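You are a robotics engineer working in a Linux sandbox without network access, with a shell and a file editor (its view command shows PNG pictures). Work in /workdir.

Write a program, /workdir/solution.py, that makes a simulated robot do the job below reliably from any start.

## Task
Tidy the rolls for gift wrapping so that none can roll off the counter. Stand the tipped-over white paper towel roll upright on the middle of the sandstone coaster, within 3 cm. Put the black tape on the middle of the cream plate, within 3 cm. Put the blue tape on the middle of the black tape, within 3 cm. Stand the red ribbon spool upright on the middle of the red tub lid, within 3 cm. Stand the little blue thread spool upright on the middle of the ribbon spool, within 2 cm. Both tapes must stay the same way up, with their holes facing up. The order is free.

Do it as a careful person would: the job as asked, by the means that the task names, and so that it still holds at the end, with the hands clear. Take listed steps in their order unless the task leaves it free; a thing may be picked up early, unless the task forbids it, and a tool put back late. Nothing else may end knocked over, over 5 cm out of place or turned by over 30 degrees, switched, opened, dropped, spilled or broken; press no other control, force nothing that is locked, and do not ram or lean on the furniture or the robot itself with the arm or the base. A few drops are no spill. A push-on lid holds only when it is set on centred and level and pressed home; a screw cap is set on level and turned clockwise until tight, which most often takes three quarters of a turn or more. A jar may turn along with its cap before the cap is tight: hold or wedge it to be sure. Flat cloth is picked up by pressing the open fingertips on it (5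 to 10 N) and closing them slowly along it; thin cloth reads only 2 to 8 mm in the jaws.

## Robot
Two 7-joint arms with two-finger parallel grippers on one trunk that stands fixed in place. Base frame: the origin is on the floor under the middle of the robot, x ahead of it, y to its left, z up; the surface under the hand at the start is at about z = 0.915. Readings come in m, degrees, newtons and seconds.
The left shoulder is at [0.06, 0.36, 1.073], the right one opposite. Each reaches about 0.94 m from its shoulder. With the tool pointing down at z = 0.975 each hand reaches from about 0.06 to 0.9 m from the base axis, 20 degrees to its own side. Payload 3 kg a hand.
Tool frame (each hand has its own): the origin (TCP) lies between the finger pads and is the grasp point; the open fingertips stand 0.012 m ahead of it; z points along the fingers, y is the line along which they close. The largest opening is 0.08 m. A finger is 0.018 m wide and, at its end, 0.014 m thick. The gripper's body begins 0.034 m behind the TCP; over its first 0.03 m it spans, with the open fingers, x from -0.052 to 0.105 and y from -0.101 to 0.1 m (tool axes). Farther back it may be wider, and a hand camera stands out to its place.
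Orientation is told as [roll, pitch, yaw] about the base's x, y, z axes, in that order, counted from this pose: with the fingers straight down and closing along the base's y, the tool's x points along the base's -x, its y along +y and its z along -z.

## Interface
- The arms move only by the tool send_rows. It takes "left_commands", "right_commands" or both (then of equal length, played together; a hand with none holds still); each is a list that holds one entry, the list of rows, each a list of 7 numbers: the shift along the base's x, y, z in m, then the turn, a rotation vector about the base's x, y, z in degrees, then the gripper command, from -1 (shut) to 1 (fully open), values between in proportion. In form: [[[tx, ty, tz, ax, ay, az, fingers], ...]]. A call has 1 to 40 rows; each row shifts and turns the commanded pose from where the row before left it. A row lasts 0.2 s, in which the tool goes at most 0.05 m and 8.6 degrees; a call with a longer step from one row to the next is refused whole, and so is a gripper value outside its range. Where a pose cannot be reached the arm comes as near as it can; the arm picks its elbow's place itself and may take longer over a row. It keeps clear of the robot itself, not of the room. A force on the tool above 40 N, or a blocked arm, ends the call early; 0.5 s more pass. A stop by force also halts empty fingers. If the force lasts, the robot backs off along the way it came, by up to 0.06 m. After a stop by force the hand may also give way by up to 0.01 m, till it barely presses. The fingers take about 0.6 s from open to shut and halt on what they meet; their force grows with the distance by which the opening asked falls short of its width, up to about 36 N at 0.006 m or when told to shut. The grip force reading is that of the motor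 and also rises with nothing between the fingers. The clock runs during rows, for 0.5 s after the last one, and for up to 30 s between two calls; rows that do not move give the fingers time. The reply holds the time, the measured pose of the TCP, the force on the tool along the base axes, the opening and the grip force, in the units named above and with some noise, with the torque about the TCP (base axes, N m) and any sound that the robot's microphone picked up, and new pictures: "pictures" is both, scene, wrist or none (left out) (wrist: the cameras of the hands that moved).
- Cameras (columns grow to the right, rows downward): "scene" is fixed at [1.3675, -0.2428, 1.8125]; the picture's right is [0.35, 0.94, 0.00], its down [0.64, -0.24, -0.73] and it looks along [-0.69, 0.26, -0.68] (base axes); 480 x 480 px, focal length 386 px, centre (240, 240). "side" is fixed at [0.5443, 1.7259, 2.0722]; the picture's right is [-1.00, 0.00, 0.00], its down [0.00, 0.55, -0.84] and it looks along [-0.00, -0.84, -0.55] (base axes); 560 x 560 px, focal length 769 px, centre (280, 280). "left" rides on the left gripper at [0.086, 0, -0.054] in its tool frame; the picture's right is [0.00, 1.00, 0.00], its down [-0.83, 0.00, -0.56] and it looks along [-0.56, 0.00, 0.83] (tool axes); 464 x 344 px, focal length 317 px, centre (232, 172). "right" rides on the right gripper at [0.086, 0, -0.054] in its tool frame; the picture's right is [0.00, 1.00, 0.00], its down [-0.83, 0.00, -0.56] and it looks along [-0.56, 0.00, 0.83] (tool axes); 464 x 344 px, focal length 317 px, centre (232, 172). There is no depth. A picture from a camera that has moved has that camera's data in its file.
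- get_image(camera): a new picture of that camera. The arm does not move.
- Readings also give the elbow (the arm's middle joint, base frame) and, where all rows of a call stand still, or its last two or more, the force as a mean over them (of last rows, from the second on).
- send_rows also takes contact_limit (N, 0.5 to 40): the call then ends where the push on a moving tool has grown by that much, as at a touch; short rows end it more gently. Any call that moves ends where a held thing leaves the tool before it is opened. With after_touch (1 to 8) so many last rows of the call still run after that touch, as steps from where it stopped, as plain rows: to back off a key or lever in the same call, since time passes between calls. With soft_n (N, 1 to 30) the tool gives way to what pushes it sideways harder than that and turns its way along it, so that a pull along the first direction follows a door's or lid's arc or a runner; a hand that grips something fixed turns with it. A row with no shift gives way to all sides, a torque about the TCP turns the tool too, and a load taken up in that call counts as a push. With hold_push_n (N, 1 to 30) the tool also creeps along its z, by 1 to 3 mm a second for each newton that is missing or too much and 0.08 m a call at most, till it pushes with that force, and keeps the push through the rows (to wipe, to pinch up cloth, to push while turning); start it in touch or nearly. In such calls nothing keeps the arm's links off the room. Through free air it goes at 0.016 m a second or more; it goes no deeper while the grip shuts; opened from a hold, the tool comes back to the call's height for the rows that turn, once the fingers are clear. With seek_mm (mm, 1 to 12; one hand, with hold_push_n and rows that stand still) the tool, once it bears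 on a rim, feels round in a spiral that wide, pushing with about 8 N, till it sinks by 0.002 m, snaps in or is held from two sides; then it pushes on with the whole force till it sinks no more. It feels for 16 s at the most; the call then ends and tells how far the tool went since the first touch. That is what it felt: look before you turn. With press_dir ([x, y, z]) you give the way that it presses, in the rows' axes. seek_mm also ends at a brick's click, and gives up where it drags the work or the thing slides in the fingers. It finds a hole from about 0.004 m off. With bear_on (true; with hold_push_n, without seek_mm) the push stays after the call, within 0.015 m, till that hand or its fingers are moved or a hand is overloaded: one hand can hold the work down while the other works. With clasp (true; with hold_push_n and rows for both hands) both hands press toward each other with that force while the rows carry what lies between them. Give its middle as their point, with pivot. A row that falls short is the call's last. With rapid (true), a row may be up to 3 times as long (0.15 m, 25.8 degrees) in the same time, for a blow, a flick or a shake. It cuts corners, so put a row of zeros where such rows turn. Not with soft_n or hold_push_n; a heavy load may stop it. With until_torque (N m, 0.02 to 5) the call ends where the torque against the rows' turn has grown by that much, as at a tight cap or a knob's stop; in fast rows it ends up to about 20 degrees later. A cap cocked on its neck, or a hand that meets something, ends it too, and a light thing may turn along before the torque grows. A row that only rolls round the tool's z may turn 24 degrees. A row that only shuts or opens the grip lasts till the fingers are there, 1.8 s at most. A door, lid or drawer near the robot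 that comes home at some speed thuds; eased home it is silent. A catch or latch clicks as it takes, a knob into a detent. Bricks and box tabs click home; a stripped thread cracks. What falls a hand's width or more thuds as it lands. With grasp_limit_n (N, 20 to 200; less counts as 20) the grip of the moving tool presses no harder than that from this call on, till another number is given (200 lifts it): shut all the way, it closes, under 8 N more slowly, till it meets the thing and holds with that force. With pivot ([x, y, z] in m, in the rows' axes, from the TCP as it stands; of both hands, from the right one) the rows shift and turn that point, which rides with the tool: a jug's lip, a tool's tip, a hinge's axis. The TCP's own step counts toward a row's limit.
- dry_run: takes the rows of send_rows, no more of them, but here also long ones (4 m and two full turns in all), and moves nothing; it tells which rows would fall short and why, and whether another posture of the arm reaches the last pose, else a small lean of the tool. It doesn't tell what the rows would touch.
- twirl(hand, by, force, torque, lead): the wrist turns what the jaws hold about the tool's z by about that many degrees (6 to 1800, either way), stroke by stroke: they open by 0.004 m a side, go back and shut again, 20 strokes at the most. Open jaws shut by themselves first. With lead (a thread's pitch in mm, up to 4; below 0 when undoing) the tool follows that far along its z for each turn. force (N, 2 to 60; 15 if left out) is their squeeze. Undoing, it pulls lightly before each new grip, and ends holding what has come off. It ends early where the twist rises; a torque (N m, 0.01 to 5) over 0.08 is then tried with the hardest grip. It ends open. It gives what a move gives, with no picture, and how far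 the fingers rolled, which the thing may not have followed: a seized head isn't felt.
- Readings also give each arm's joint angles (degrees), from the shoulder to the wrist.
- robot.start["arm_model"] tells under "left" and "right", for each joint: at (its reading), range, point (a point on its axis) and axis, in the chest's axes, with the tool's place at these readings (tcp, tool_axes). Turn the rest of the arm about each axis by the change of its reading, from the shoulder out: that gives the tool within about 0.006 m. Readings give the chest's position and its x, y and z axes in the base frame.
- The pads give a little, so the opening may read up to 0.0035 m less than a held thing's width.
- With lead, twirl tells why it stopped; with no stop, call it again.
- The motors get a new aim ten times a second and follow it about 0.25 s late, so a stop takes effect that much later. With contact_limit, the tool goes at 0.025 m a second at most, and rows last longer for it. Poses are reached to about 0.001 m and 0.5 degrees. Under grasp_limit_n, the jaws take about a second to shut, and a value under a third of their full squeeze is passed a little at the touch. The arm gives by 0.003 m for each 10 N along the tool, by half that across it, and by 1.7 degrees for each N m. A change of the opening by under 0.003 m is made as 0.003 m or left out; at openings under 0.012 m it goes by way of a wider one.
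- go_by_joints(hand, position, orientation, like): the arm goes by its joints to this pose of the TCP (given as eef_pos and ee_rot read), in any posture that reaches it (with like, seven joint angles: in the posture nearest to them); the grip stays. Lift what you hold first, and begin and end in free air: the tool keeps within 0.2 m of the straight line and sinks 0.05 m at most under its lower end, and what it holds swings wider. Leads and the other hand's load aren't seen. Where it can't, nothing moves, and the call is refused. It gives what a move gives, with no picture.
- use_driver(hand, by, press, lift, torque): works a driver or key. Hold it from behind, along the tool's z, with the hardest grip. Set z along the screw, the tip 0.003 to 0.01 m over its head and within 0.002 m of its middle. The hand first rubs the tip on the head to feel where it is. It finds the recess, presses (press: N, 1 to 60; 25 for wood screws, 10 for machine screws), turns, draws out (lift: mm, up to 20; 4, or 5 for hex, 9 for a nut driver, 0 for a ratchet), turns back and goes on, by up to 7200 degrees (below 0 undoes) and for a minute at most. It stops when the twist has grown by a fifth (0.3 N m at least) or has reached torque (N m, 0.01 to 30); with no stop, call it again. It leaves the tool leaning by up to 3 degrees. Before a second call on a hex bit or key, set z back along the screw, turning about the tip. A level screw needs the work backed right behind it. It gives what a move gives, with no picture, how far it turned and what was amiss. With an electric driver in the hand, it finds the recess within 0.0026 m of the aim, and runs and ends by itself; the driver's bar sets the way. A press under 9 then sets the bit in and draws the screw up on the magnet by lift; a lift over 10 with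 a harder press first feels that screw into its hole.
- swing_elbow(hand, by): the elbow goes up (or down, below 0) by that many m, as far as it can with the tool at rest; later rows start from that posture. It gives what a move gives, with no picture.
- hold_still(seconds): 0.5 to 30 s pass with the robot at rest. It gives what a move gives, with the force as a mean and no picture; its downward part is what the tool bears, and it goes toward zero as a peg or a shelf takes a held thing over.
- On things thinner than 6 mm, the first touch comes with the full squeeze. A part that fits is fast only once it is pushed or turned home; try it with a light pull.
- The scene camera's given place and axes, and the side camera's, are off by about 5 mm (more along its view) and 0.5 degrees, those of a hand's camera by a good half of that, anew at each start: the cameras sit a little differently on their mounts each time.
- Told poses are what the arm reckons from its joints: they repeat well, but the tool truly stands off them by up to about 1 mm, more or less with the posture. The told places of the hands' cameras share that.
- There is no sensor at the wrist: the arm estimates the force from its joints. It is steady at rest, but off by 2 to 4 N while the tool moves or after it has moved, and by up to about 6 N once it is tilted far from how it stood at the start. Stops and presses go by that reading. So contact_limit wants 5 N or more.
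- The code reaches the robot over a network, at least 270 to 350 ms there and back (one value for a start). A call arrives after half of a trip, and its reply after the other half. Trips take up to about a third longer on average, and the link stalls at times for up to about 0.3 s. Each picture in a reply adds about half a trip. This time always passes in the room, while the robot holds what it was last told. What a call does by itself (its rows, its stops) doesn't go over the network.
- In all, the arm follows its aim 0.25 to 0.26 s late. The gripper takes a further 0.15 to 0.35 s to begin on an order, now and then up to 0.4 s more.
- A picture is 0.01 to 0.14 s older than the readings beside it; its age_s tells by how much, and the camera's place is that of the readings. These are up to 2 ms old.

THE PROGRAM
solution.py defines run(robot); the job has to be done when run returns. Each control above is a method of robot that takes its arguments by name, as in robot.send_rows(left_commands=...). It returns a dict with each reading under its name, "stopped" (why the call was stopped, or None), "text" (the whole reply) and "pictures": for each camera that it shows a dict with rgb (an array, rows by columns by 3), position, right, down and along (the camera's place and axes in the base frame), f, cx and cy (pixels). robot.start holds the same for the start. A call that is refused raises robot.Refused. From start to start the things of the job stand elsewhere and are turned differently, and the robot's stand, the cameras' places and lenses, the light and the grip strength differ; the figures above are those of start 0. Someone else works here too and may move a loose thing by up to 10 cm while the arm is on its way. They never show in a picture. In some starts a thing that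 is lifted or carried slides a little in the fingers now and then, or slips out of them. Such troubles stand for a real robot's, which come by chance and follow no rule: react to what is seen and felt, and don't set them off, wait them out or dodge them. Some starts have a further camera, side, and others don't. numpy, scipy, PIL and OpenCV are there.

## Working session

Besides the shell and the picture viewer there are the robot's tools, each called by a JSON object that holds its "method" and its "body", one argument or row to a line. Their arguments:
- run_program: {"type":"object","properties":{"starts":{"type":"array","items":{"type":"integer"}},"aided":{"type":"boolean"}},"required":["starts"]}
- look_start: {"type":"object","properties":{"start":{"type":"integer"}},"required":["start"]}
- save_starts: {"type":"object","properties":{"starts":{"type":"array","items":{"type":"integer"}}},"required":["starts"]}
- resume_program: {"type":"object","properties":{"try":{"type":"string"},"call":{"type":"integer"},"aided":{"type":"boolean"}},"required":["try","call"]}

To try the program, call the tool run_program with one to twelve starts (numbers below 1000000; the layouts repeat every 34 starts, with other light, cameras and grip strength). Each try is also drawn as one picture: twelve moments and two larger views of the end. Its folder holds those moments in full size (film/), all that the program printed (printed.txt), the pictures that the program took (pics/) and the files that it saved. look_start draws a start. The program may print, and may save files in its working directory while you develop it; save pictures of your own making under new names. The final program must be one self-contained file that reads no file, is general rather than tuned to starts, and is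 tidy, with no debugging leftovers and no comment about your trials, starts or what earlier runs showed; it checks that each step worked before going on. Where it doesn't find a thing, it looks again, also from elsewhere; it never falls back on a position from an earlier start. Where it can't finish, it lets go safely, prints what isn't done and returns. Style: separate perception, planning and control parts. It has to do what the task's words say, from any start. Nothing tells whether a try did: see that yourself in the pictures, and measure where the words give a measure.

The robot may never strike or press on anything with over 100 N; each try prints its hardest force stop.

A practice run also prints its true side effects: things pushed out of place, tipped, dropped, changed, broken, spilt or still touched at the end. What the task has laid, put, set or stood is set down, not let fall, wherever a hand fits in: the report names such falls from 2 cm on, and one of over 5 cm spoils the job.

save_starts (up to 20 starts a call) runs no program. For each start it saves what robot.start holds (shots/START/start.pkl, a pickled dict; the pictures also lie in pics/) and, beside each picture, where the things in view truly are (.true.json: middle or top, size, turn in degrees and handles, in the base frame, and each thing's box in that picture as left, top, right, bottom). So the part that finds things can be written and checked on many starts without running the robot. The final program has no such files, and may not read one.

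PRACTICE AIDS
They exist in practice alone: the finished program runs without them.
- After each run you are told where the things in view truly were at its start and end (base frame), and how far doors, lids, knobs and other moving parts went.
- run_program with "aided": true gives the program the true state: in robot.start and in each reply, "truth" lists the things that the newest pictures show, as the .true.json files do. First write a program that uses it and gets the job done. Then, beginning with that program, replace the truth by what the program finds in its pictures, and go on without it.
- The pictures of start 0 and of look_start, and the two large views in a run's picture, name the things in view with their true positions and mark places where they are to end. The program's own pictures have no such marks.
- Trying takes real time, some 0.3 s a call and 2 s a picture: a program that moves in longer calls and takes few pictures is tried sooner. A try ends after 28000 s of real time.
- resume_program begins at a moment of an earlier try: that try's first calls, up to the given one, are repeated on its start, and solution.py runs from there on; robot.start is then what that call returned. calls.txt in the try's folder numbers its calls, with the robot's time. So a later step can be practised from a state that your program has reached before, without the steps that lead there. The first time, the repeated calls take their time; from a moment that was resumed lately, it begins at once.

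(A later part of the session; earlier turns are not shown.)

```bash
cd /workdir; cat > truth.py <<'E'
import json,glob,pickle,numpy as np
def truth(s):
    T={}
    for f in sorted(glob.glob(f'shots/{s}/pics/*.true.json')):
        for t in json.load(open(f))['things']:
            k=t['name']
            if k in T and np.linalg.norm(np.array(T[k]['centre'])-t['centre'])>1e-4:
                k=k+'#%d'%int(t['centre'][2]*100)
            T.setdefault(k,dict(t,cams=[]))['cams'].append(f.split('_')[-1].split('.')[0])
    return T
def load(s): return pickle.load(open(f'shots/{s}/start.pkl','rb'))
E
python3 -c "
from truth import *
for s in range(40):
    T=truth(s); d=load(s)
    print('==',s,list(d['pictures']),d['left_eef_pos'],d['right_eef_pos'],d['pictures']['scene']['position'],d['pictures']['scene']['f'], d['chest position'])
    if s<8:
      for k,t in T.items(): print('   ',k,t['centre'],t.get('size'),t.get('yaw'),t.get('tilt'),t.get('foot_top_z'),t['cams'])
"; python3 -c "import numpy,scipy,cv2,PIL;print(numpy.__version__,scipy.__version__,cv2.__version__,PIL.__version__)"; python3 -c "import matplotlib"; python3 -c "import sklearn"; python3 -c "import torch"; which gcc g++
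```

```text
== 0 ['scene', 'right', 'left', 'side'] [0.4655, 0.4076, 1.1758] [0.5567, -0.0596, 1.2521] [ 1.3675 -0.2428  1.8125] 386.0 [0.0001, -0.0001, 1.073]
    paper towel roll [0.819, -0.378, 0.951] [0.072, 0.068, 0.28] 76.0 90 [0.906, 0.995] ['left', 'right', 'scene', 'side']
    sandstone coaster [0.552, -0.095, 0.918] [0.1, 0.1, 0.007] -82.0 0 [0.915, 0.922] ['left', 'right', 'scene', 'side']
    duct tape [0.361, -0.105, 0.939] [0.115, 0.115, 0.048] 157.0 0 [0.915, 0.963] ['left', 'right', 'scene', 'side']
    side plate [0.389, 0.087, 0.924] [0.19, 0.19, 0.018] 3.0 0 [0.915, 0.933] ['left', 'right', 'scene', 'side']
    masking tape [0.542, 0.344, 0.927] [0.112, 0.112, 0.025] 27.0 0 [0.915, 0.94] ['left', 'right', 'scene', 'side']
    ribbon spool [0.376, 0.29, 0.935] [0.068, 0.068, 0.04] -176.0 0 [0.915, 0.955] ['left', 'right', 'scene', 'side']
    food tub lid [0.816, 0.546, 1.013] [0.162, 0.162, 0.01] -117.0 0 [1.008, 1.018] ['left', 'right', 'scene', 'side']
    thread spool [0.618, 0.486, 0.931] [0.029, 0.029, 0.032] 126.0 0 [0.915, 0.947] ['left', 'right', 'scene', 'side']
    gift box lid [0.642, 0.059, 1.174] [0.128, 0.128, 0.028] -72.0 0 [1.16, 1.188] ['left', 'right', 'scene', 'side']
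    pink gift box [0.642, 0.059, 1.118] [0.121, 0.121, 0.133] -72.0 0 [1.051, 1.184] ['left', 'right', 'scene', 'side']
    gift box lid#103 [0.638, 0.055, 1.038] [0.128, 0.128, 0.028] -81.0 0 [1.024, 1.051] ['left', 'right', 'scene', 'side']
    pink gift box#98 [0.638, 0.055, 0.981] [0.121, 0.121, 0.133] -81.0 0 [0.915, 1.048] ['left', 'right', 'scene', 'side']
    cake candles pack [0.806, 0.01, 1.008] [0.105, 0.029, 0.18] -84.0 0 [0.918, 1.098] ['left', 'right', 'scene', 'side']
    treat bags pack [0.855, -0.02, 1.02] [0.134, 0.037, 0.204] -76.0 0 [0.918, 1.122] ['left', 'right', 'scene', 'side']
    end cabinet drawer [0.532, 0.502, 0.778] None None None None ['left', 'right', 'scene', 'side']
    balloons pack [0.82, 0.27, 1.024] [0.115, 0.051, 0.212] -100.0 0 [0.918, 1.13] ['left', 'right', 'scene', 'side']
== 1 ['scene', 'right', 'left', 'side'] [0.53, 0.2712, 1.2164] [0.6411, -0.1799, 1.2288] [0.9057 0.9855 2.2579] 562.9 [0.0, 0.0001, 1.0729]
    paper towel roll [0.769, -0.378, 0.951] [0.072, 0.068, 0.28] 76.0 90 [0.906, 0.995] ['left', 'right', 'scene', 'side']
    sandstone coaster [0.721, -0.218, 0.918] [0.1, 0.1, 0.007] 13.0 0 [0.915, 0.922] ['left', 'right', 'scene', 'side']
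    duct tape [0.329, -0.251, 0.939] [0.115, 0.115, 0.048] -66.0 0 [0.915, 0.963] ['left', 'right', 'scene', 'side']
    side plate [0.321, 0.122, 0.924] [0.19, 0.19, 0.018] 169.0 0 [0.915, 0.933] ['left', 'right', 'scene', 'side']
    masking tape [0.576, 0.259, 0.927] [0.112, 0.112, 0.025] 111.0 0 [0.915, 0.94] ['left', 'right', 'scene', 'side']
    ribbon spool [0.367, 0.309, 0.935] [0.068, 0.068, 0.04] -163.0 0 [0.915, 0.955] ['left', 'right', 'scene', 'side']
    food tub lid [0.713, 0.584, 1.013] [0.162, 0.162, 0.01] 64.0 0 [1.008, 1.018] ['left', 'right', 'scene', 'side']
    thread spool [0.474, 0.35, 0.931] [0.029, 0.029, 0.032] -18.0 0 [0.915, 0.947] ['left', 'right', 'scene', 'side']
    gift box lid [0.592, 0.059, 1.174] [0.128, 0.128, 0.028] -72.0 0 [1.16, 1.188] ['left', 'right', 'scene', 'side']
    pink gift box [0.592, 0.059, 1.118] [0.121, 0.121, 0.133] -72.0 0 [1.051, 1.184] ['left', 'right', 'scene', 'side']
    gift box lid#103 [0.588, 0.055, 1.038] [0.128, 0.128, 0.028] -81.0 0 [1.024, 1.051] ['left', 'right', 'scene', 'side']
    balloons pack [0.77, 0.27, 1.024] [0.115, 0.051, 0.212] -100.0 0 [0.918, 1.13] ['left', 'right', 'scene', 'side']
    treat bags pack [0.805, -0.02, 1.02] [0.134, 0.037, 0.204] -76.0 0 [0.918, 1.122] ['left', 'right', 'scene', 'side']
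    cake candles pack [0.756, 0.01, 1.008] [0.105, 0.029, 0.18] -84.0 0 [0.918, 1.098] ['left', 'right', 'scene', 'side']
    pink gift box#98 [0.588, 0.055, 0.981] [0.121, 0.121, 0.133] -81.0 0 [0.915, 1.048] ['left', 'right', 'scene', 'side']
    ribbed tumbler [0.55, -0.388, 0.989] [0.104, 0.099, 0.148] -14.0 0 [0.915, 1.063] ['left', 'right', 'scene', 'side']
== 2 ['scene', 'right', 'left', 'side'] [0.5211, 0.372, 1.2447] [0.6193, -0.1271, 1.2017] [1.0396 0.6891 1.8536] 393.6 [0.0002, 0.0001, 1.073]
    paper towel roll [0.819, -0.428, 0.951] [0.072, 0.068, 0.28] 76.0 90 [0.906, 0.995] ['left', 'right', 'scene', 'side']
    sandstone coaster [0.627, -0.259, 0.918] [0.1, 0.1, 0.007] -42.0 0 [0.915, 0.922] ['left', 'right', 'scene', 'side']
    duct tape [0.395, -0.214, 0.939] [0.115, 0.115, 0.048] 66.0 0 [0.915, 0.963] ['left', 'right', 'scene', 'side']
    side plate [0.433, 0.064, 0.924] [0.19, 0.19, 0.018] -85.0 0 [0.915, 0.933] ['left', 'right', 'scene', 'side']
    masking tape [0.604, 0.367, 0.927] [0.112, 0.112, 0.025] -47.0 0 [0.915, 0.94] ['left', 'right', 'scene', 'side']
    ribbon spool [0.422, 0.285, 0.935] [0.068, 0.068, 0.04] 50.0 0 [0.915, 0.955] ['left', 'right', 'scene', 'side']
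    food tub lid [0.848, 0.442, 1.013] [0.162, 0.162, 0.01] 88.0 0 [1.008, 1.018] ['left', 'right', 'scene', 'side']
    thread spool [0.341, 0.536, 0.931] [0.029, 0.029, 0.032] 30.0 0 [0.915, 0.947] ['left', 'right', 'scene', 'side']
    gift box lid [0.642, 0.009, 1.174] [0.128, 0.128, 0.028] -72.0 0 [1.16, 1.188] ['left', 'right', 'scene', 'side']
    pink gift box [0.642, 0.009, 1.118] [0.121, 0.121, 0.133] -72.0 0 [1.051, 1.184] ['left', 'right', 'scene', 'side']
    gift box lid#103 [0.638, 0.005, 1.038] [0.128, 0.128, 0.028] -81.0 0 [1.024, 1.051] ['left', 'right', 'scene', 'side']
    pink gift box#98 [0.638, 0.005, 0.981] [0.121, 0.121, 0.133] -81.0 0 [0.915, 1.048] ['left', 'right', 'scene', 'side']
    cake candles pack [0.806, -0.04, 1.008] [0.105, 0.029, 0.18] -84.0 0 [0.918, 1.098] ['left', 'right', 'scene', 'side']
    treat bags pack [0.855, -0.07, 1.02] [0.134, 0.037, 0.204] -76.0 0 [0.918, 1.122] ['left', 'right', 'scene', 'side']
    paper straws pack [0.92, -0.055, 1.041] [0.115, 0.045, 0.246] -94.0 0 [0.918, 1.164] ['left', 'right', 'scene', 'side']
    streamers pack [0.857, 0.09, 1.036] [0.12, 0.043, 0.237] -90.0 0 [0.918, 1.155] ['left', 'right', 'scene', 'side']
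== 3 ['scene', 'right', 'left', 'side'] [0.5271, 0.3447, 1.2574] [0.6623, -0.2217, 1.2063] [1.2917 0.5771 1.8942] 380.6 [-0.0, 0.0002, 1.073]
    paper towel roll [0.919, -0.428, 0.951] [0.072, 0.068, 0.28] 76.0 90 [0.906, 0.995] ['left', 'right', 'scene', 'side']
    sandstone coaster [0.724, -0.242, 0.918] [0.1, 0.1, 0.007] 3.0 0 [0.915, 0.922] ['left', 'right', 'scene', 'side']
    duct tape [0.539, -0.339, 0.939] [0.115, 0.115, 0.048] 128.0 0 [0.915, 0.963] ['left', 'right', 'scene', 'side']
    side plate [0.5, 0.067, 0.924] [0.19, 0.19, 0.018] 91.0 0 [0.915, 0.933] ['left', 'right', 'scene', 'side']
    masking tape [0.661, 0.25, 0.927] [0.112, 0.112, 0.025] 179.0 0 [0.915, 0.94] ['left', 'right', 'scene', 'side']
    ribbon spool [0.589, 0.524, 0.935] [0.068, 0.068, 0.04] 69.0 0 [0.915, 0.955] ['left', 'right', 'scene', 'side']
    food tub lid [0.902, 0.519, 1.013] [0.162, 0.162, 0.01] 112.0 0 [1.008, 1.018] ['left', 'right', 'scene', 'side']
    thread spool [0.502, 0.456, 0.931] [0.029, 0.029, 0.032] -28.0 0 [0.915, 0.947] ['left', 'right', 'scene', 'side']
    gift box lid [0.742, 0.009, 1.174] [0.128, 0.128, 0.028] -72.0 0 [1.16, 1.188] ['left', 'right', 'scene', 'side']
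    pink gift box [0.742, 0.009, 1.118] [0.121, 0.121, 0.133] -72.0 0 [1.051, 1.184] ['left', 'right', 'scene', 'side']
    gift box lid#103 [0.738, 0.005, 1.038] [0.128, 0.128, 0.028] -81.0 0 [1.024, 1.051] ['left', 'right', 'scene', 'side']
    ribbed tumbler [0.7, -0.438, 0.989] [0.104, 0.099, 0.148] -14.0 0 [0.915, 1.063] ['left', 'right', 'scene', 'side']
    pink gift box#98 [0.738, 0.005, 0.981] [0.121, 0.121, 0.133] -81.0 0 [0.915, 1.048] ['left', 'right', 'scene', 'side']
    cake candles pack [0.906, -0.04, 1.008] [0.105, 0.029, 0.18] -84.0 0 [0.918, 1.098] ['left', 'right', 'scene', 'side']
    treat bags pack [0.955, -0.07, 1.02] [0.134, 0.037, 0.204] -76.0 0 [0.918, 1.122] ['left', 'right', 'scene', 'side']
    paper straws pack [1.02, -0.055, 1.041] [0.115, 0.045, 0.246] -94.0 0 [0.918, 1.164] ['left', 'right', 'scene', 'side']
== 4 ['scene', 'right', 'left', 'side'] [0.4554, 0.2386, 1.2517] [0.6166, -0.1836, 1.2179] [0.7499 1.2632 1.8533] 624.3 [0.0001, -0.0001, 1.0733]
    paper towel roll [0.819, -0.528, 0.951] [0.072, 0.068, 0.28] 76.0 90 [0.906, 0.995] ['left', 'right', 'scene', 'side']
    sandstone coaster [0.47, -0.406, 0.918] [0.1, 0.1, 0.007] -96.0 0 [0.915, 0.922] ['left', 'right', 'scene', 'side']
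    duct tape [0.396, -0.216, 0.939] [0.115, 0.115, 0.048] -172.0 0 [0.915, 0.963] ['left', 'right', 'scene', 'side']
    side plate [0.372, 0.001, 0.924] [0.19, 0.19, 0.018] 78.0 0 [0.915, 0.933] ['left', 'right', 'scene', 'side']
    masking tape [0.558, 0.272, 0.927] [0.112, 0.112, 0.025] 134.0 0 [0.915, 0.94] ['left', 'right', 'scene', 'side']
    ribbon spool [0.369, 0.253, 0.935] [0.068, 0.068, 0.04] 26.0 0 [0.915, 0.955] ['left', 'right', 'scene', 'side']
    food tub lid [0.768, 0.355, 1.013] [0.162, 0.162, 0.01] 9.0 0 [1.008, 1.018] ['left', 'right', 'scene', 'side']
    thread spool [0.368, 0.526, 0.931] [0.029, 0.029, 0.032] -119.0 0 [0.915, 0.947] ['left', 'right', 'scene', 'side']
    gift box lid [0.642, -0.091, 1.174] [0.128, 0.128, 0.028] -72.0 0 [1.16, 1.188] ['left', 'right', 'scene', 'side']
    pink gift box [0.642, -0.091, 1.118] [0.121, 0.121, 0.133] -72.0 0 [1.051, 1.184] ['left', 'right', 'scene', 'side']
    gift box lid#103 [0.638, -0.095, 1.038] [0.128, 0.128, 0.028] -81.0 0 [1.024, 1.051] ['left', 'right', 'scene', 'side']
    pink gift box#98 [0.638, -0.095, 0.981] [0.121, 0.121, 0.133] -81.0 0 [0.915, 1.048] ['left', 'right', 'scene', 'side']
    cake candles pack [0.806, -0.14, 1.008] [0.105, 0.029, 0.18] -84.0 0 [0.918, 1.098] ['left', 'right', 'scene', 'side']
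    treat bags pack [0.855, -0.17, 1.02] [0.134, 0.037, 0.204] -76.0 0 [0.918, 1.122] ['left', 'right', 'scene', 'side']
    streamers pack [0.857, -0.01, 1.036] [0.12, 0.043, 0.237] -90.0 0 [0.918, 1.155] ['left', 'right', 'scene', 'side']
    paper straws pack [0.92, -0.155, 1.041] [0.115, 0.045, 0.246] -94.0 0 [0.918, 1.164] ['left', 'right', 'scene', 'side']
== 5 ['scene', 'right', 'left', 'side'] [0.579, 0.2992, 1.1926] [0.5967, -0.227, 1.202] [ 1.1792 -0.3689  1.9687] 451.7 [-0.0, -0.0001, 1.0729]
    paper towel roll [0.819, -0.478, 0.951] [0.072, 0.068, 0.28] 76.0 90 [0.906, 0.995] ['left', 'right', 'scene', 'side']
    sandstone coaster [0.515, -0.194, 0.918] [0.1, 0.1, 0.007] -167.0 0 [0.915, 0.922] ['left', 'right', 'scene', 'side']
    duct tape [0.404, -0.334, 0.939] [0.115, 0.115, 0.048] -91.0 0 [0.915, 0.963] ['left', 'right', 'scene', 'side']
    side plate [0.404, 0.061, 0.924] [0.19, 0.19, 0.018] 136.0 0 [0.915, 0.933] ['left', 'right', 'scene', 'side']
    masking tape [0.641, 0.2, 0.927] [0.112, 0.112, 0.025] 84.0 0 [0.915, 0.94] ['left', 'right', 'scene', 'side']
    ribbon spool [0.473, 0.379, 0.935] [0.068, 0.068, 0.04] 175.0 0 [0.915, 0.955] ['left', 'right', 'scene', 'side']
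    food tub lid [0.719, 0.434, 1.013] [0.162, 0.162, 0.01] -145.0 0 [1.008, 1.018] ['left', 'right', 'scene', 'side']
    thread spool [0.327, 0.398, 0.931] [0.029, 0.029, 0.032] -22.0 0 [0.915, 0.947] ['left', 'right', 'scene', 'side']
    gift box lid [0.642, -0.041, 1.174] [0.128, 0.128, 0.028] -72.0 0 [1.16, 1.188] ['left', 'right', 'scene', 'side']
    pink gift box [0.642, -0.041, 1.118] [0.121, 0.121, 0.133] -72.0 0 [1.051, 1.184] ['left', 'right', 'scene', 'side']
    gift box lid#103 [0.638, -0.045, 1.038] [0.128, 0.128, 0.028] -81.0 0 [1.024, 1.051] ['left', 'right', 'scene', 'side']
    pink gift box#98 [0.638, -0.045, 0.981] [0.121, 0.121, 0.133] -81.0 0 [0.915, 1.048] ['left', 'right', 'scene', 'side']
    food tub [0.719, 0.434, 0.961] [0.152, 0.152, 0.092] -145.0 0 [0.915, 1.007] ['left', 'right', 'scene', 'side']
    cake candles pack [0.806, -0.09, 1.008] [0.105, 0.029, 0.18] -84.0 0 [0.918, 1.098] ['left', 'right', 'scene', 'side']
    balloons pack [0.82, 0.17, 1.024] [0.115, 0.051, 0.212] -100.0 0 [0.918, 1.13] ['left', 'right', 'scene', 'side']
    ribbed tumbler [0.6, -0.488, 0.989] [0.104, 0.099, 0.148] -14.0 0 [0.915, 1.063] ['left', 'right', 'scene', 'side']
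== 6 ['scene', 'right', 'left', 'side'] [0.5028, 0.4323, 1.2591] [0.5586, -0.0345, 1.2385] [ 1.3247 -0.3565  2.2877] 535.3 [0.0, -0.0001, 1.073]
    paper towel roll [0.819, -0.378, 0.951] [0.072, 0.068, 0.28] 76.0 90 [0.906, 0.995] ['left', 'right', 'scene', 'side']
    sandstone coaster [0.799, -0.228, 0.918] [0.1, 0.1, 0.007] 165.0 0 [0.915, 0.922] ['left', 'right', 'scene', 'side']
    duct tape [0.443, -0.241, 0.939] [0.115, 0.115, 0.048] -155.0 0 [0.915, 0.963] ['left', 'right', 'scene', 'side']
    side plate [0.388, 0.152, 0.924] [0.19, 0.19, 0.018] -169.0 0 [0.915, 0.933] ['left', 'right', 'scene', 'side']
    masking tape [0.598, 0.265, 0.927] [0.112, 0.112, 0.025] -90.0 0 [0.915, 0.94] ['left', 'right', 'scene', 'side']
    ribbon spool [0.55, 0.454, 0.935] [0.068, 0.068, 0.04] -138.0 0 [0.915, 0.955] ['left', 'right', 'scene', 'side']
    food tub lid [0.832, 0.563, 1.013] [0.162, 0.162, 0.01] 135.0 0 [1.008, 1.018] ['left', 'right', 'scene', 'side']
    thread spool [0.319, 0.645, 0.931] [0.029, 0.029, 0.032] 53.0 0 [0.915, 0.947] ['left', 'right', 'scene', 'side']
    gift box lid [0.642, 0.059, 1.174] [0.128, 0.128, 0.028] -72.0 0 [1.16, 1.188] ['left', 'right', 'scene', 'side']
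    pink gift box [0.642, 0.059, 1.118] [0.121, 0.121, 0.133] -72.0 0 [1.051, 1.184] ['left', 'right', 'scene', 'side']
    gift box lid#103 [0.638, 0.055, 1.038] [0.128, 0.128, 0.028] -81.0 0 [1.024, 1.051] ['left', 'right', 'scene', 'side']
    pink gift box#98 [0.638, 0.055, 0.981] [0.121, 0.121, 0.133] -81.0 0 [0.915, 1.048] ['left', 'right', 'scene', 'side']
    cake candles pack [0.806, 0.01, 1.008] [0.105, 0.029, 0.18] -84.0 0 [0.918, 1.098] ['left', 'right', 'scene', 'side']
    treat bags pack [0.855, -0.02, 1.02] [0.134, 0.037, 0.204] -76.0 0 [0.918, 1.122] ['left', 'right', 'scene', 'side']
    streamers pack [0.857, 0.141, 1.036] [0.12, 0.043, 0.237] -90.0 0 [0.918, 1.155] ['left', 'right', 'scene', 'side']
    paper straws pack [0.92, -0.005, 1.041] [0.115, 0.045, 0.246] -94.0 0 [0.918, 1.164] ['left', 'right', 'scene', 'side']
== 7 ['scene', 'right', 'left', 'side'] [0.3911, 0.3653, 1.2433] [0.5754, -0.0412, 1.2529] [1.3518 0.7015 2.1831] 553.9 [0.0001, -0.0001, 1.073]
    paper towel roll [0.819, -0.428, 0.951] [0.072, 0.068, 0.28] 76.0 90 [0.906, 0.995] ['left', 'right', 'scene', 'side']
    sandstone coaster [0.542, -0.288, 0.918] [0.1, 0.1, 0.007] 59.0 0 [0.915, 0.922] ['left', 'right', 'scene', 'side']
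    duct tape [0.345, -0.141, 0.939] [0.115, 0.115, 0.048] -83.0 0 [0.915, 0.963] ['left', 'right', 'scene', 'side']
    side plate [0.381, 0.098, 0.924] [0.19, 0.19, 0.018] -80.0 0 [0.915, 0.933] ['left', 'right', 'scene', 'side']
    masking tape [0.532, 0.321, 0.927] [0.112, 0.112, 0.025] -137.0 0 [0.915, 0.94] ['left', 'right', 'scene', 'side']
    ribbon spool [0.361, 0.4, 0.935] [0.068, 0.068, 0.04] -1.0 0 [0.915, 0.955] ['left', 'right', 'scene', 'side']
    food tub lid [0.762, 0.519, 1.013] [0.162, 0.162, 0.01] 105.0 0 [1.008, 1.018] ['left', 'right', 'scene', 'side']
    thread spool [0.335, 0.5, 0.931] [0.029, 0.029, 0.032] -173.0 0 [0.915, 0.947] ['left', 'right', 'scene', 'side']
    gift box lid [0.642, 0.009, 1.174] [0.128, 0.128, 0.028] -72.0 0 [1.16, 1.188] ['left', 'right', 'scene', 'side']
    pink gift box [0.642, 0.009, 1.118] [0.121, 0.121, 0.133] -72.0 0 [1.051, 1.184] ['left', 'right', 'scene', 'side']
    gift box lid#103 [0.638, 0.005, 1.038] [0.128, 0.128, 0.028] -81.0 0 [1.024, 1.051] ['left', 'right', 'scene', 'side']
    pink gift box#98 [0.638, 0.005, 0.981] [0.121, 0.121, 0.133] -81.0 0 [0.915, 1.048] ['left', 'right', 'scene', 'side']
    cake candles pack [0.806, -0.04, 1.008] [0.105, 0.029, 0.18] -84.0 0 [0.918, 1.098] ['left', 'right', 'scene', 'side']
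    treat bags pack [0.855, -0.07, 1.02] [0.134, 0.037, 0.204] -76.0 0 [0.918, 1.122] ['left', 'right', 'scene', 'side']
    streamers pack [0.857, 0.09, 1.036] [0.12, 0.043, 0.237] -90.0 0 [0.918, 1.155] ['left', 'right', 'scene', 'side']
    paper straws pack [0.92, -0.055, 1.041] [0.115, 0.045, 0.246] -94.0 0 [0.918, 1.164] ['left', 'right', 'scene', 'side']
== 8 ['scene', 'right', 'left', 'side'] [0.4575, 0.3901, 1.2589] [0.4826, -0.0564, 1.2766] [-0.0523  0.9327  1.6783] 488.4 [0.0002, -0.0001, 1.0731]
== 9 ['scene', 'right', 'left', 'side'] [0.5476, 0.2524, 1.2178] [0.5953, -0.236, 1.1914] [ 1.4612 -0.8308  1.9274] 595.3 [0.0002, -0.0002, 1.073]
== 10 ['scene', 'right', 'left', 'side'] [0.5936, 0.3152, 1.2774] [0.5707, -0.1872, 1.2444] [ 1.3448 -0.5827  1.7412] 433.7 [0.0, -0.0002, 1.0731]
== 11 ['scene', 'right', 'left', 'side'] [0.5315, 0.2626, 1.2042] [0.5833, -0.139, 1.2296] [1.2882 0.9683 2.0214] 553.3 [-0.0001, -0.0, 1.0728]
== 12 ['scene', 'right', 'left', 'side'] [0.5728, 0.342, 1.2417] [0.5201, -0.1043, 1.1945] [0.4895 1.063  1.6584] 492.1 [0.0, 0.0001, 1.073]
== 13 ['scene', 'right', 'left', 'side'] [0.4705, 0.2437, 1.2246] [0.5171, -0.1751, 1.2119] [ 1.4498 -0.7286  2.0324] 543.4 [0.0, 0.0001, 1.073]
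== 14 ['scene', 'right', 'left', 'side'] [0.5587, 0.4209, 1.2686] [0.5648, -0.0193, 1.2503] [0.5434 1.3366 1.9245] 659.4 [-0.0001, -0.0001, 1.073]
== 15 ['scene', 'right', 'left', 'side'] [0.4482, 0.307, 1.2612] [0.5854, -0.1954, 1.1867] [ 1.2299 -0.7423  2.221 ] 607.9 [0.0, -0.0, 1.073]
== 16 ['scene', 'right', 'left', 'side'] [0.5224, 0.3303, 1.2003] [0.5993, -0.1248, 1.1843] [ 0.3995 -0.8304  2.2431] 569.1 [-0.0001, -0.0001, 1.073]
== 17 ['scene', 'right', 'left', 'side'] [0.448, 0.3099, 1.2104] [0.4641, -0.1413, 1.2297] [0.6971 0.9769 1.7977] 437.2 [0.0001, -0.0001, 1.073]
== 18 ['scene', 'right', 'left', 'side'] [0.4427, 0.3213, 1.1703] [0.5493, -0.1944, 1.1875] [1.6206 0.4108 2.0674] 500.5 [0.0, -0.0, 1.0731]
== 19 ['scene', 'right', 'left', 'side'] [0.5714, 0.362, 1.2282] [0.4888, -0.1594, 1.2313] [1.6343 0.6874 1.7924] 557.0 [0.0, 0.0001, 1.0729]
== 20 ['scene', 'right', 'left', 'side'] [0.4467, 0.2572, 1.2716] [0.5457, -0.2142, 1.227] [0.6272 0.9651 1.6319] 557.0 [0.0, 0.0002, 1.073]
== 21 ['scene', 'right', 'left', 'side'] [0.5489, 0.3718, 1.265] [0.6425, -0.1349, 1.2109] [0.8444 0.9317 1.7798] 428.0 [-0.0001, -0.0001, 1.0729]
== 22 ['scene', 'right', 'left', 'side'] [0.5354, 0.2999, 1.238] [0.5392, -0.123, 1.188] [1.4409 0.6994 2.1235] 527.4 [0.0001, -0.0, 1.0732]
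== 23 ['scene', 'right', 'left', 'side'] [0.4375, 0.3825, 1.2538] [0.4777, -0.0858, 1.2715] [0.8592 0.6937 1.9973] 375.7 [-0.0, 0.0, 1.073]
== 24 ['scene', 'right', 'left', 'side'] [0.4465, 0.307, 1.1883] [0.5755, -0.0245, 1.2098] [1.636  0.4402 2.0283] 483.8 [-0.0001, -0.0, 1.0729]
== 25 ['scene', 'right', 'left', 'side'] [0.5047, 0.4336, 1.1746] [0.5235, -0.0846, 1.2493] [1.534  0.7198 2.0115] 549.0 [0.0, -0.0002, 1.073]
== 26 ['scene', 'right', 'left', 'side'] [0.4667, 0.4345, 1.1756] [0.6356, -0.1056, 1.209] [ 1.379  -0.7972  2.0044] 582.2 [-0.0, 0.0001, 1.0732]
== 27 ['scene', 'right', 'left', 'side'] [0.4184, 0.3382, 1.2354] [0.52, -0.0471, 1.2021] [ 1.0453 -0.4903  1.9368] 371.2 [0.0, -0.0001, 1.073]
== 28 ['scene', 'right', 'left', 'side'] [0.5417, 0.3829, 1.2245] [0.596, -0.1295, 1.1995] [1.3202 0.4269 1.884 ] 376.8 [0.0001, -0.0, 1.0731]
== 29 ['scene', 'right', 'left', 'side'] [0.582, 0.2973, 1.2605] [0.4721, -0.113, 1.2592] [ 0.9437 -0.6266  1.9478] 391.6 [0.0002, 0.0, 1.073]
== 30 ['scene', 'right', 'left', 'side'] [0.497, 0.3134, 1.2456] [0.6095, -0.1009, 1.1957] [1.5391 0.1016 2.2332] 508.6 [-0.0, -0.0, 1.073]
== 31 ['scene', 'right', 'left', 'side'] [0.4715, 0.3392, 1.2434] [0.6367, -0.2006, 1.1893] [ 1.3996 -0.4457  1.6708] 407.1 [0.0001, -0.0, 1.073]
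== 32 ['scene', 'right', 'left', 'side'] [0.4411, 0.3482, 1.2636] [0.6156, -0.0849, 1.234] [ 0.3206 -0.9196  1.6559] 391.8 [-0.0, 0.0, 1.0729]
== 33 ['scene', 'right', 'left', 'side'] [0.444, 0.3456, 1.2774] [0.4756, -0.0954, 1.2632] [0.9804 0.7503 1.797 ] 405.9 [-0.0, 0.0, 1.073]
== 34 ['scene', 'right', 'left', 'side'] [0.4323, 0.3509, 1.1928] [0.4834, -0.0425, 1.2129] [0.4076 1.3975 1.8298] 614.4 [-0.0002, -0.0, 1.0729]
== 35 ['scene', 'right', 'left', 'side'] [0.5673, 0.391, 1.2456] [0.5051, -0.1491, 1.1967] [ 1.3545 -0.4023  2.2197] 550.2 [0.0001, -0.0001, 1.073]
== 36 ['scene', 'right', 'left', 'side'] [0.4468, 0.3225, 1.2206] [0.5645, -0.1088, 1.2666] [1.3954 0.35   1.7645] 387.0 [-0.0001, 0.0, 1.0728]
== 37 ['scene', 'right', 'left', 'side'] [0.4476, 0.3317, 1.2558] [0.4789, -0.0737, 1.2374] [1.1987 0.6806 1.8866] 389.7 [-0.0002, -0.0001, 1.0731]
== 38 ['scene', 'right', 'left', 'side'] [0.4966, 0.2458, 1.2229] [0.5891, -0.1793, 1.2534] [1.0592 0.5621 1.9506] 385.4 [-0.0, -0.0, 1.0728]
== 39 ['scene', 'right', 'left', 'side'] [0.6051, 0.3242, 1.2026] [0.4713, -0.1139, 1.2472] [ 1.226  -0.5328  1.8421] 467.3 [-0.0, -0.0001, 1.073]
2.3.5 1.16.1 4.12.0 12.3.0Traceback (most recent call last):
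  File "<string>", line 1, in <module>
    import matplotlib
ModuleNotFoundError: No module named 'matplotlib'
Traceback (most recent call last):
  File "<string>", line 1, in <module>
    import sklearn
ModuleNotFoundError: No module named 'sklearn'
Traceback (most recent call last):
  File "<string>", line 1, in <module>
    import torch
ModuleNotFoundError: No module named 'torch'
which: no gcc in (/usr/local/sbin:/usr/local/bin:/usr/sbin:/usr/bin:/sbin:/bin)
which: no g++ in (/usr/local/sbin:/usr/local/bin:/usr/sbin:/usr/bin:/sbin:/bin)
```

```bash
cd /workdir; python3 -c "
from truth import *
N=['paper towel roll','sandstone coaster','duct tape','side plate','masking tape','ribbon spool','food tub lid','thread spool','pink gift box']
allk={}
for s in range(40):
    T=truth(s)
    r=np.array(T['paper towel roll']['centre'])
    print(s,' '.join('%s(%.2f,%.2f)'%(n[:4],*T[n]['centre'][:2]) if n in T else n+' MISSING' for n in N), T['paper towel roll']['yaw'],T['paper towel roll']['tilt'],[T[n]['tilt'] for n in N if n in T])
    for k,t in T.items():
        allk.setdefault(k,set()).add((tuple(np.round(np.array(t['centre'])-[r[0],r[1],0],2)) if k not in N[1:8] and k!='food tub' else 0,tuple(t.get('size',[])),t.get('yaw') if k not in N[1:8] and k!='food tub' else 0))
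for k,v in allk.items(): print(k,[([float(x) for x in a[0]] if a[0]!=0 else 0,a[1],a[2]) for a in v])
"
python3 -c "
from truth import *
from PIL import Image
for cam in ['scene','side']:
  for g in range(2):
    ims=[Image.fromarray(load(s)['pictures'][cam]['rgb']).resize((480,480)) for s in range(g*12,g*12+12)]
    W=Image.new('RGB',(480*4,480*3))
    for i,im in enumerate(ims): W.paste(im,(i%4*480,i//4*480))
    W.save(f'/tmp/m_{cam}{g}.png')
"
```

```text
0 pape(0.82,-0.38) sand(0.55,-0.10) duct(0.36,-0.10) side(0.39,0.09) mask(0.54,0.34) ribb(0.38,0.29) food(0.82,0.55) thre(0.62,0.49) pink(0.64,0.06) 76.0 90 [90, 0, 0, 0, 0, 0, 0, 0, 0]
1 pape(0.77,-0.38) sand(0.72,-0.22) duct(0.33,-0.25) side(0.32,0.12) mask(0.58,0.26) ribb(0.37,0.31) food(0.71,0.58) thre(0.47,0.35) pink(0.59,0.06) 76.0 90 [90, 0, 0, 0, 0, 0, 0, 0, 0]
2 pape(0.82,-0.43) sand(0.63,-0.26) duct(0.40,-0.21) side(0.43,0.06) mask(0.60,0.37) ribb(0.42,0.28) food(0.85,0.44) thre(0.34,0.54) pink(0.64,0.01) 76.0 90 [90, 0, 0, 0, 0, 0, 0, 0, 0]
3 pape(0.92,-0.43) sand(0.72,-0.24) duct(0.54,-0.34) side(0.50,0.07) mask(0.66,0.25) ribb(0.59,0.52) food(0.90,0.52) thre(0.50,0.46) pink(0.74,0.01) 76.0 90 [90, 0, 0, 0, 0, 0, 0, 0, 0]
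4 pape(0.82,-0.53) sand(0.47,-0.41) duct(0.40,-0.22) side(0.37,0.00) mask(0.56,0.27) ribb(0.37,0.25) food(0.77,0.35) thre(0.37,0.53) pink(0.64,-0.09) 76.0 90 [90, 0, 0, 0, 0, 0, 0, 0, 0]
5 pape(0.82,-0.48) sand(0.52,-0.19) duct(0.40,-0.33) side(0.40,0.06) mask(0.64,0.20) ribb(0.47,0.38) food(0.72,0.43) thre(0.33,0.40) pink(0.64,-0.04) 76.0 90 [90, 0, 0, 0, 0, 0, 0, 0, 0]
6 pape(0.82,-0.38) sand(0.80,-0.23) duct(0.44,-0.24) side(0.39,0.15) mask(0.60,0.27) ribb(0.55,0.45) food(0.83,0.56) thre(0.32,0.65) pink(0.64,0.06) 76.0 90 [90, 0, 0, 0, 0, 0, 0, 0, 0]
7 pape(0.82,-0.43) sand(0.54,-0.29) duct(0.34,-0.14) side(0.38,0.10) mask(0.53,0.32) ribb(0.36,0.40) food(0.76,0.52) thre(0.34,0.50) pink(0.64,0.01) 76.0 90 [90, 0, 0, 0, 0, 0, 0, 0, 0]
8 pape(0.82,-0.38) sand(0.55,-0.20) duct(0.36,-0.13) side(0.42,0.14) mask(0.57,0.34) ribb(0.46,0.49) food(0.77,0.58) thre(0.33,0.45) pink(0.64,0.06) 76.0 90 [90, 0, 0, 0, 0, 0, 0, 0, 0]
9 pape(0.82,-0.48) sand(0.64,-0.32) duct(0.42,-0.27) side(0.41,-0.02) mask(0.61,0.22) ribb(0.42,0.45) food(0.86,0.41) thre(0.48,0.37) pink(0.64,-0.04) 76.0 90 [90, 0, 0, 0, 0, 0, 0, 0, 0]
10 pape(0.87,-0.48) sand(0.45,-0.43) duct(0.41,-0.18) side(0.44,0.01) mask(0.61,0.20) ribb(0.53,0.48) food(0.89,0.43) thre(0.41,0.32) pink(0.69,-0.04) 76.0 90 [90, 0, 0, 0, 0, 0, 0, 0, 0]
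11 pape(0.82,-0.48) sand(0.62,-0.29) duct(0.37,-0.24) side(0.39,-0.02) mask(0.51,0.20) ribb(0.40,0.40) food(0.85,0.49) thre(0.52,0.45) pink(0.64,-0.04) 76.0 90 [90, 0, 0, 0, 0, 0, 0, 0, 0]
12 pape(0.82,-0.43) sand(0.56,-0.19) duct(0.41,-0.33) side(0.39,0.08) mask(0.53,0.29) ribb(0.40,0.26) food(0.76,0.53) thre(0.61,0.46) pink(0.64,0.01) 76.0 90 [90, 0, 0, 0, 0, 0, 0, 0, 0]
13 pape(0.82,-0.48) sand(0.63,-0.23) duct(0.40,-0.38) side(0.42,0.01) mask(0.52,0.31) ribb(0.39,0.50) food(0.84,0.41) thre(0.39,0.31) pink(0.64,-0.04) 76.0 90 [90, 0, 0, 0, 0, 0, 0, 0, 0]
14 pape(0.77,-0.38) sand(0.50,-0.18) duct(0.33,-0.15) side(0.34,0.11) mask(0.49,0.32) ribb(0.52,0.46) food(0.77,0.54) thre(0.32,0.62) pink(0.59,0.06) 76.0 90 [90, 0, 0, 0, 0, 0, 0, 0, 0]
15 pape(0.92,-0.43) sand(0.68,-0.24) duct(0.50,-0.20) side(0.47,0.10) mask(0.64,0.34) ribb(0.42,0.25) food(0.88,0.46) thre(0.53,0.55) pink(0.74,0.01) 76.0 90 [90, 0, 0, 0, 0, 0, 0, 0, 0]
16 pape(0.77,-0.38) sand(0.53,-0.17) duct(0.34,-0.17) side(0.38,0.06) mask(0.49,0.39) ribb(0.35,0.31) food(0.77,0.50) thre(0.50,0.52) pink(0.59,0.06) 76.0 90 [90, 0, 0, 0, 0, 0, 0, 0, 0]
17 pape(0.92,-0.43) sand(0.55,-0.34) duct(0.60,-0.16) side(0.50,0.08) mask(0.73,0.32) ribb(0.44,0.49) food(0.84,0.50) thre(0.60,0.41) pink(0.74,0.01) 76.0 90 [90, 0, 0, 0, 0, 0, 0, 0, 0]
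18 pape(0.82,-0.48) sand(0.60,-0.24) duct(0.42,-0.28) side(0.45,-0.03) mask(0.55,0.28) ribb(0.35,0.43) food(0.84,0.48) thre(0.51,0.55) pink(0.64,-0.04) 76.0 90 [90, 0, 0, 0, 0, 0, 0, 0, 0]
19 pape(0.82,-0.48) sand(0.44,-0.43) duct(0.39,-0.10) side(0.40,0.09) mask(0.55,0.27) ribb(0.33,0.32) food(0.76,0.41) thre(0.44,0.35) pink(0.64,-0.04) 76.0 90 [90, 0, 0, 0, 0, 0, 0, 0, 0]
20 pape(0.87,-0.48) sand(0.57,-0.20) duct(0.48,-0.42) side(0.45,0.04) mask(0.67,0.13) ribb(0.64,0.40) food(0.83,0.42) thre(0.42,0.42) pink(0.69,-0.04) 76.0 90 [90, 0, 0, 0, 0, 0, 0, 0, 0]
21 pape(0.87,-0.43) sand(0.51,-0.47) duct(0.49,-0.24) side(0.45,0.21) mask(0.66,0.30) ribb(0.51,0.50) food(0.79,0.52) thre(0.56,0.41) pink(0.69,0.01) 76.0 90 [90, 0, 0, 0, 0, 0, 0, 0, 0]
22 pape(0.87,-0.43) sand(0.69,-0.23) duct(0.41,-0.27) side(0.45,0.07) mask(0.67,0.45) ribb(0.41,0.41) food(0.85,0.48) thre(0.54,0.27) pink(0.69,0.01) 76.0 90 [90, 0, 0, 0, 0, 0, 0, 0, 0]
23 pape(0.92,-0.43) sand(0.70,-0.31) duct(0.56,-0.07) side(0.49,0.13) mask(0.55,0.35) ribb(0.49,0.53) food(0.87,0.46) thre(0.67,0.43) pink(0.74,0.01) 76.0 90 [90, 0, 0, 0, 0, 0, 0, 0, 0]
24 pape(0.77,-0.38) sand(0.56,-0.13) duct(0.36,-0.19) side(0.32,0.07) mask(0.32,0.29) ribb(0.37,0.46) food(0.69,0.58) thre(0.49,0.42) pink(0.59,0.06) 76.0 90 [90, 0, 0, 0, 0, 0, 0, 0, 0]
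25 pape(0.82,-0.38) sand(0.46,-0.36) duct(0.52,-0.19) side(0.40,0.11) mask(0.55,0.44) ribb(0.41,0.46) food(0.81,0.53) thre(0.36,0.53) pink(0.64,0.06) 76.0 90 [90, 0, 0, 0, 0, 0, 0, 0, 0]
26 pape(0.87,-0.38) sand(0.56,-0.10) duct(0.40,-0.20) side(0.44,0.11) mask(0.53,0.38) ribb(0.39,0.41) food(0.77,0.58) thre(0.38,0.55) pink(0.69,0.06) 76.0 90 [90, 0, 0, 0, 0, 0, 0, 0, 0]
27 pape(0.82,-0.38) sand(0.63,-0.10) duct(0.44,-0.14) side(0.46,0.10) mask(0.58,0.38) ribb(0.34,0.41) food(0.79,0.54) thre(0.34,0.54) pink(0.64,0.06) 76.0 90 [90, 0, 0, 0, 0, 0, 0, 0, 0]
28 pape(0.82,-0.43) sand(0.60,-0.16) duct(0.43,-0.26) side(0.42,0.11) mask(0.64,0.21) ribb(0.34,0.31) food(0.78,0.54) thre(0.44,0.43) pink(0.64,0.01) 76.0 90 [90, 0, 0, 0, 0, 0, 0, 0, 0]
29 pape(0.87,-0.43) sand(0.47,-0.41) duct(0.64,-0.24) side(0.48,0.08) mask(0.59,0.29) ribb(0.41,0.29) food(0.81,0.45) thre(0.41,0.47) pink(0.69,0.01) 76.0 90 [90, 0, 0, 0, 0, 0, 0, 0, 0]
30 pape(0.87,-0.43) sand(0.49,-0.38) duct(0.58,-0.18) side(0.45,0.07) mask(0.55,0.32) ribb(0.38,0.50) food(0.84,0.46) thre(0.55,0.42) pink(0.69,0.01) 76.0 90 [90, 0, 0, 0, 0, 0, 0, 0, 0]
31 pape(0.82,-0.43) sand(0.62,-0.19) duct(0.39,-0.29) side(0.38,0.03) mask(0.62,0.19) ribb(0.43,0.39) food(0.82,0.48) thre(0.32,0.54) pink(0.64,0.01) 76.0 90 [90, 0, 0, 0, 0, 0, 0, 0, 0]
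32 pape(0.77,-0.43) sand(0.60,-0.25) duct(0.42,-0.25) side(0.31,0.14) mask(0.48,0.45) ribb(0.35,0.49) food(0.73,0.46) thre(0.31,0.31) pink(0.59,0.01) 76.0 90 [90, 0, 0, 0, 0, 0, 0, 0, 0]
33 pape(0.77,-0.43) sand(0.42,-0.46) duct(0.29,-0.26) side(0.32,0.17) mask(0.52,0.34) ribb(0.38,0.37) food(0.70,0.45) thre(0.34,0.45) pink(0.59,0.01) 76.0 90 [90, 0, 0, 0, 0, 0, 0, 0, 0]
34 pape(0.82,-0.38) sand(0.55,-0.10) duct(0.36,-0.10) side(0.39,0.09) mask(0.54,0.34) ribb(0.38,0.29) food(0.82,0.55) thre(0.62,0.49) pink(0.64,0.06) 76.0 90 [90, 0, 0, 0, 0, 0, 0, 0, 0]
35 pape(0.77,-0.38) sand(0.72,-0.22) duct(0.33,-0.25) side(0.32,0.12) mask(0.58,0.26) ribb(0.37,0.31) food(0.71,0.58) thre(0.47,0.35) pink(0.59,0.06) 76.0 90 [90, 0, 0, 0, 0, 0, 0, 0, 0]
36 pape(0.82,-0.43) sand(0.63,-0.26) duct(0.40,-0.21) side(0.43,0.06) mask(0.60,0.37) ribb(0.42,0.28) food(0.85,0.44) thre(0.34,0.54) pink(0.64,0.01) 76.0 90 [90, 0, 0, 0, 0, 0, 0, 0, 0]
37 pape(0.92,-0.43) sand(0.72,-0.24) duct(0.54,-0.34) side(0.50,0.07) mask(0.66,0.25) ribb(0.59,0.52) food(0.90,0.52) thre(0.50,0.46) pink(0.74,0.01) 76.0 90 [90, 0, 0, 0, 0, 0, 0, 0, 0]
38 pape(0.82,-0.53) sand(0.47,-0.41) duct(0.40,-0.22) side(0.37,0.00) mask(0.56,0.27) ribb(0.37,0.25) food(0.77,0.35) thre(0.37,0.53) pink(0.64,-0.09) 76.0 90 [90, 0, 0, 0, 0, 0, 0, 0, 0]
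39 pape(0.82,-0.48) sand(0.52,-0.19) duct(0.40,-0.33) side(0.40,0.06) mask(0.64,0.20) ribb(0.47,0.38) food(0.72,0.43) thre(0.33,0.40) pink(0.64,-0.04) 76.0 90 [90, 0, 0, 0, 0, 0, 0, 0, 0]
paper towel roll [([0.0, 0.0, 0.95], (0.072, 0.068, 0.28), 76.0)]
sandstone coaster [(0, (0.1, 0.1, 0.007), 0)]
duct tape [(0, (0.115, 0.115, 0.048), 0)]
side plate [(0, (0.19, 0.19, 0.018), 0)]
masking tape [(0, (0.112, 0.112, 0.025), 0)]
ribbon spool [(0, (0.068, 0.068, 0.04), 0)]
food tub lid [(0, (0.162, 0.162, 0.01), 0)]
thread spool [(0, (0.029, 0.029, 0.032), 0)]
gift box lid [([-0.18, 0.44, 1.17], (0.128, 0.128, 0.028), -72.0)]
pink gift box [([-0.18, 0.44, 1.12], (0.121, 0.121, 0.133), -72.0)]
gift box lid#103 [([-0.18, 0.43, 1.04], (0.128, 0.128, 0.028), -81.0)]
pink gift box#98 [([-0.18, 0.43, 0.98], (0.121, 0.121, 0.133), -81.0)]
cake candles pack [([-0.01, 0.39, 1.01], (0.105, 0.029, 0.18), -84.0)]
treat bags pack [([0.04, 0.36, 1.02], (0.134, 0.037, 0.204), -76.0)]
end cabinet drawer [([-0.29, 0.88, 0.78], (), None)]
balloons pack [([0.0, 0.65, 1.02], (0.115, 0.051, 0.212), -100.0)]
ribbed tumbler [([-0.22, -0.01, 0.99], (0.104, 0.099, 0.148), -14.0)]
paper straws pack [([0.1, 0.37, 1.04], (0.115, 0.045, 0.246), -94.0)]
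streamers pack [([0.04, 0.52, 1.04], (0.12, 0.043, 0.237), -90.0)]
food tub [(0, (0.152, 0.152, 0.092), 0)]
party napkins pack [([0.08, 0.62, 1.05], (0.115, 0.051, 0.262), -82.0)]
```

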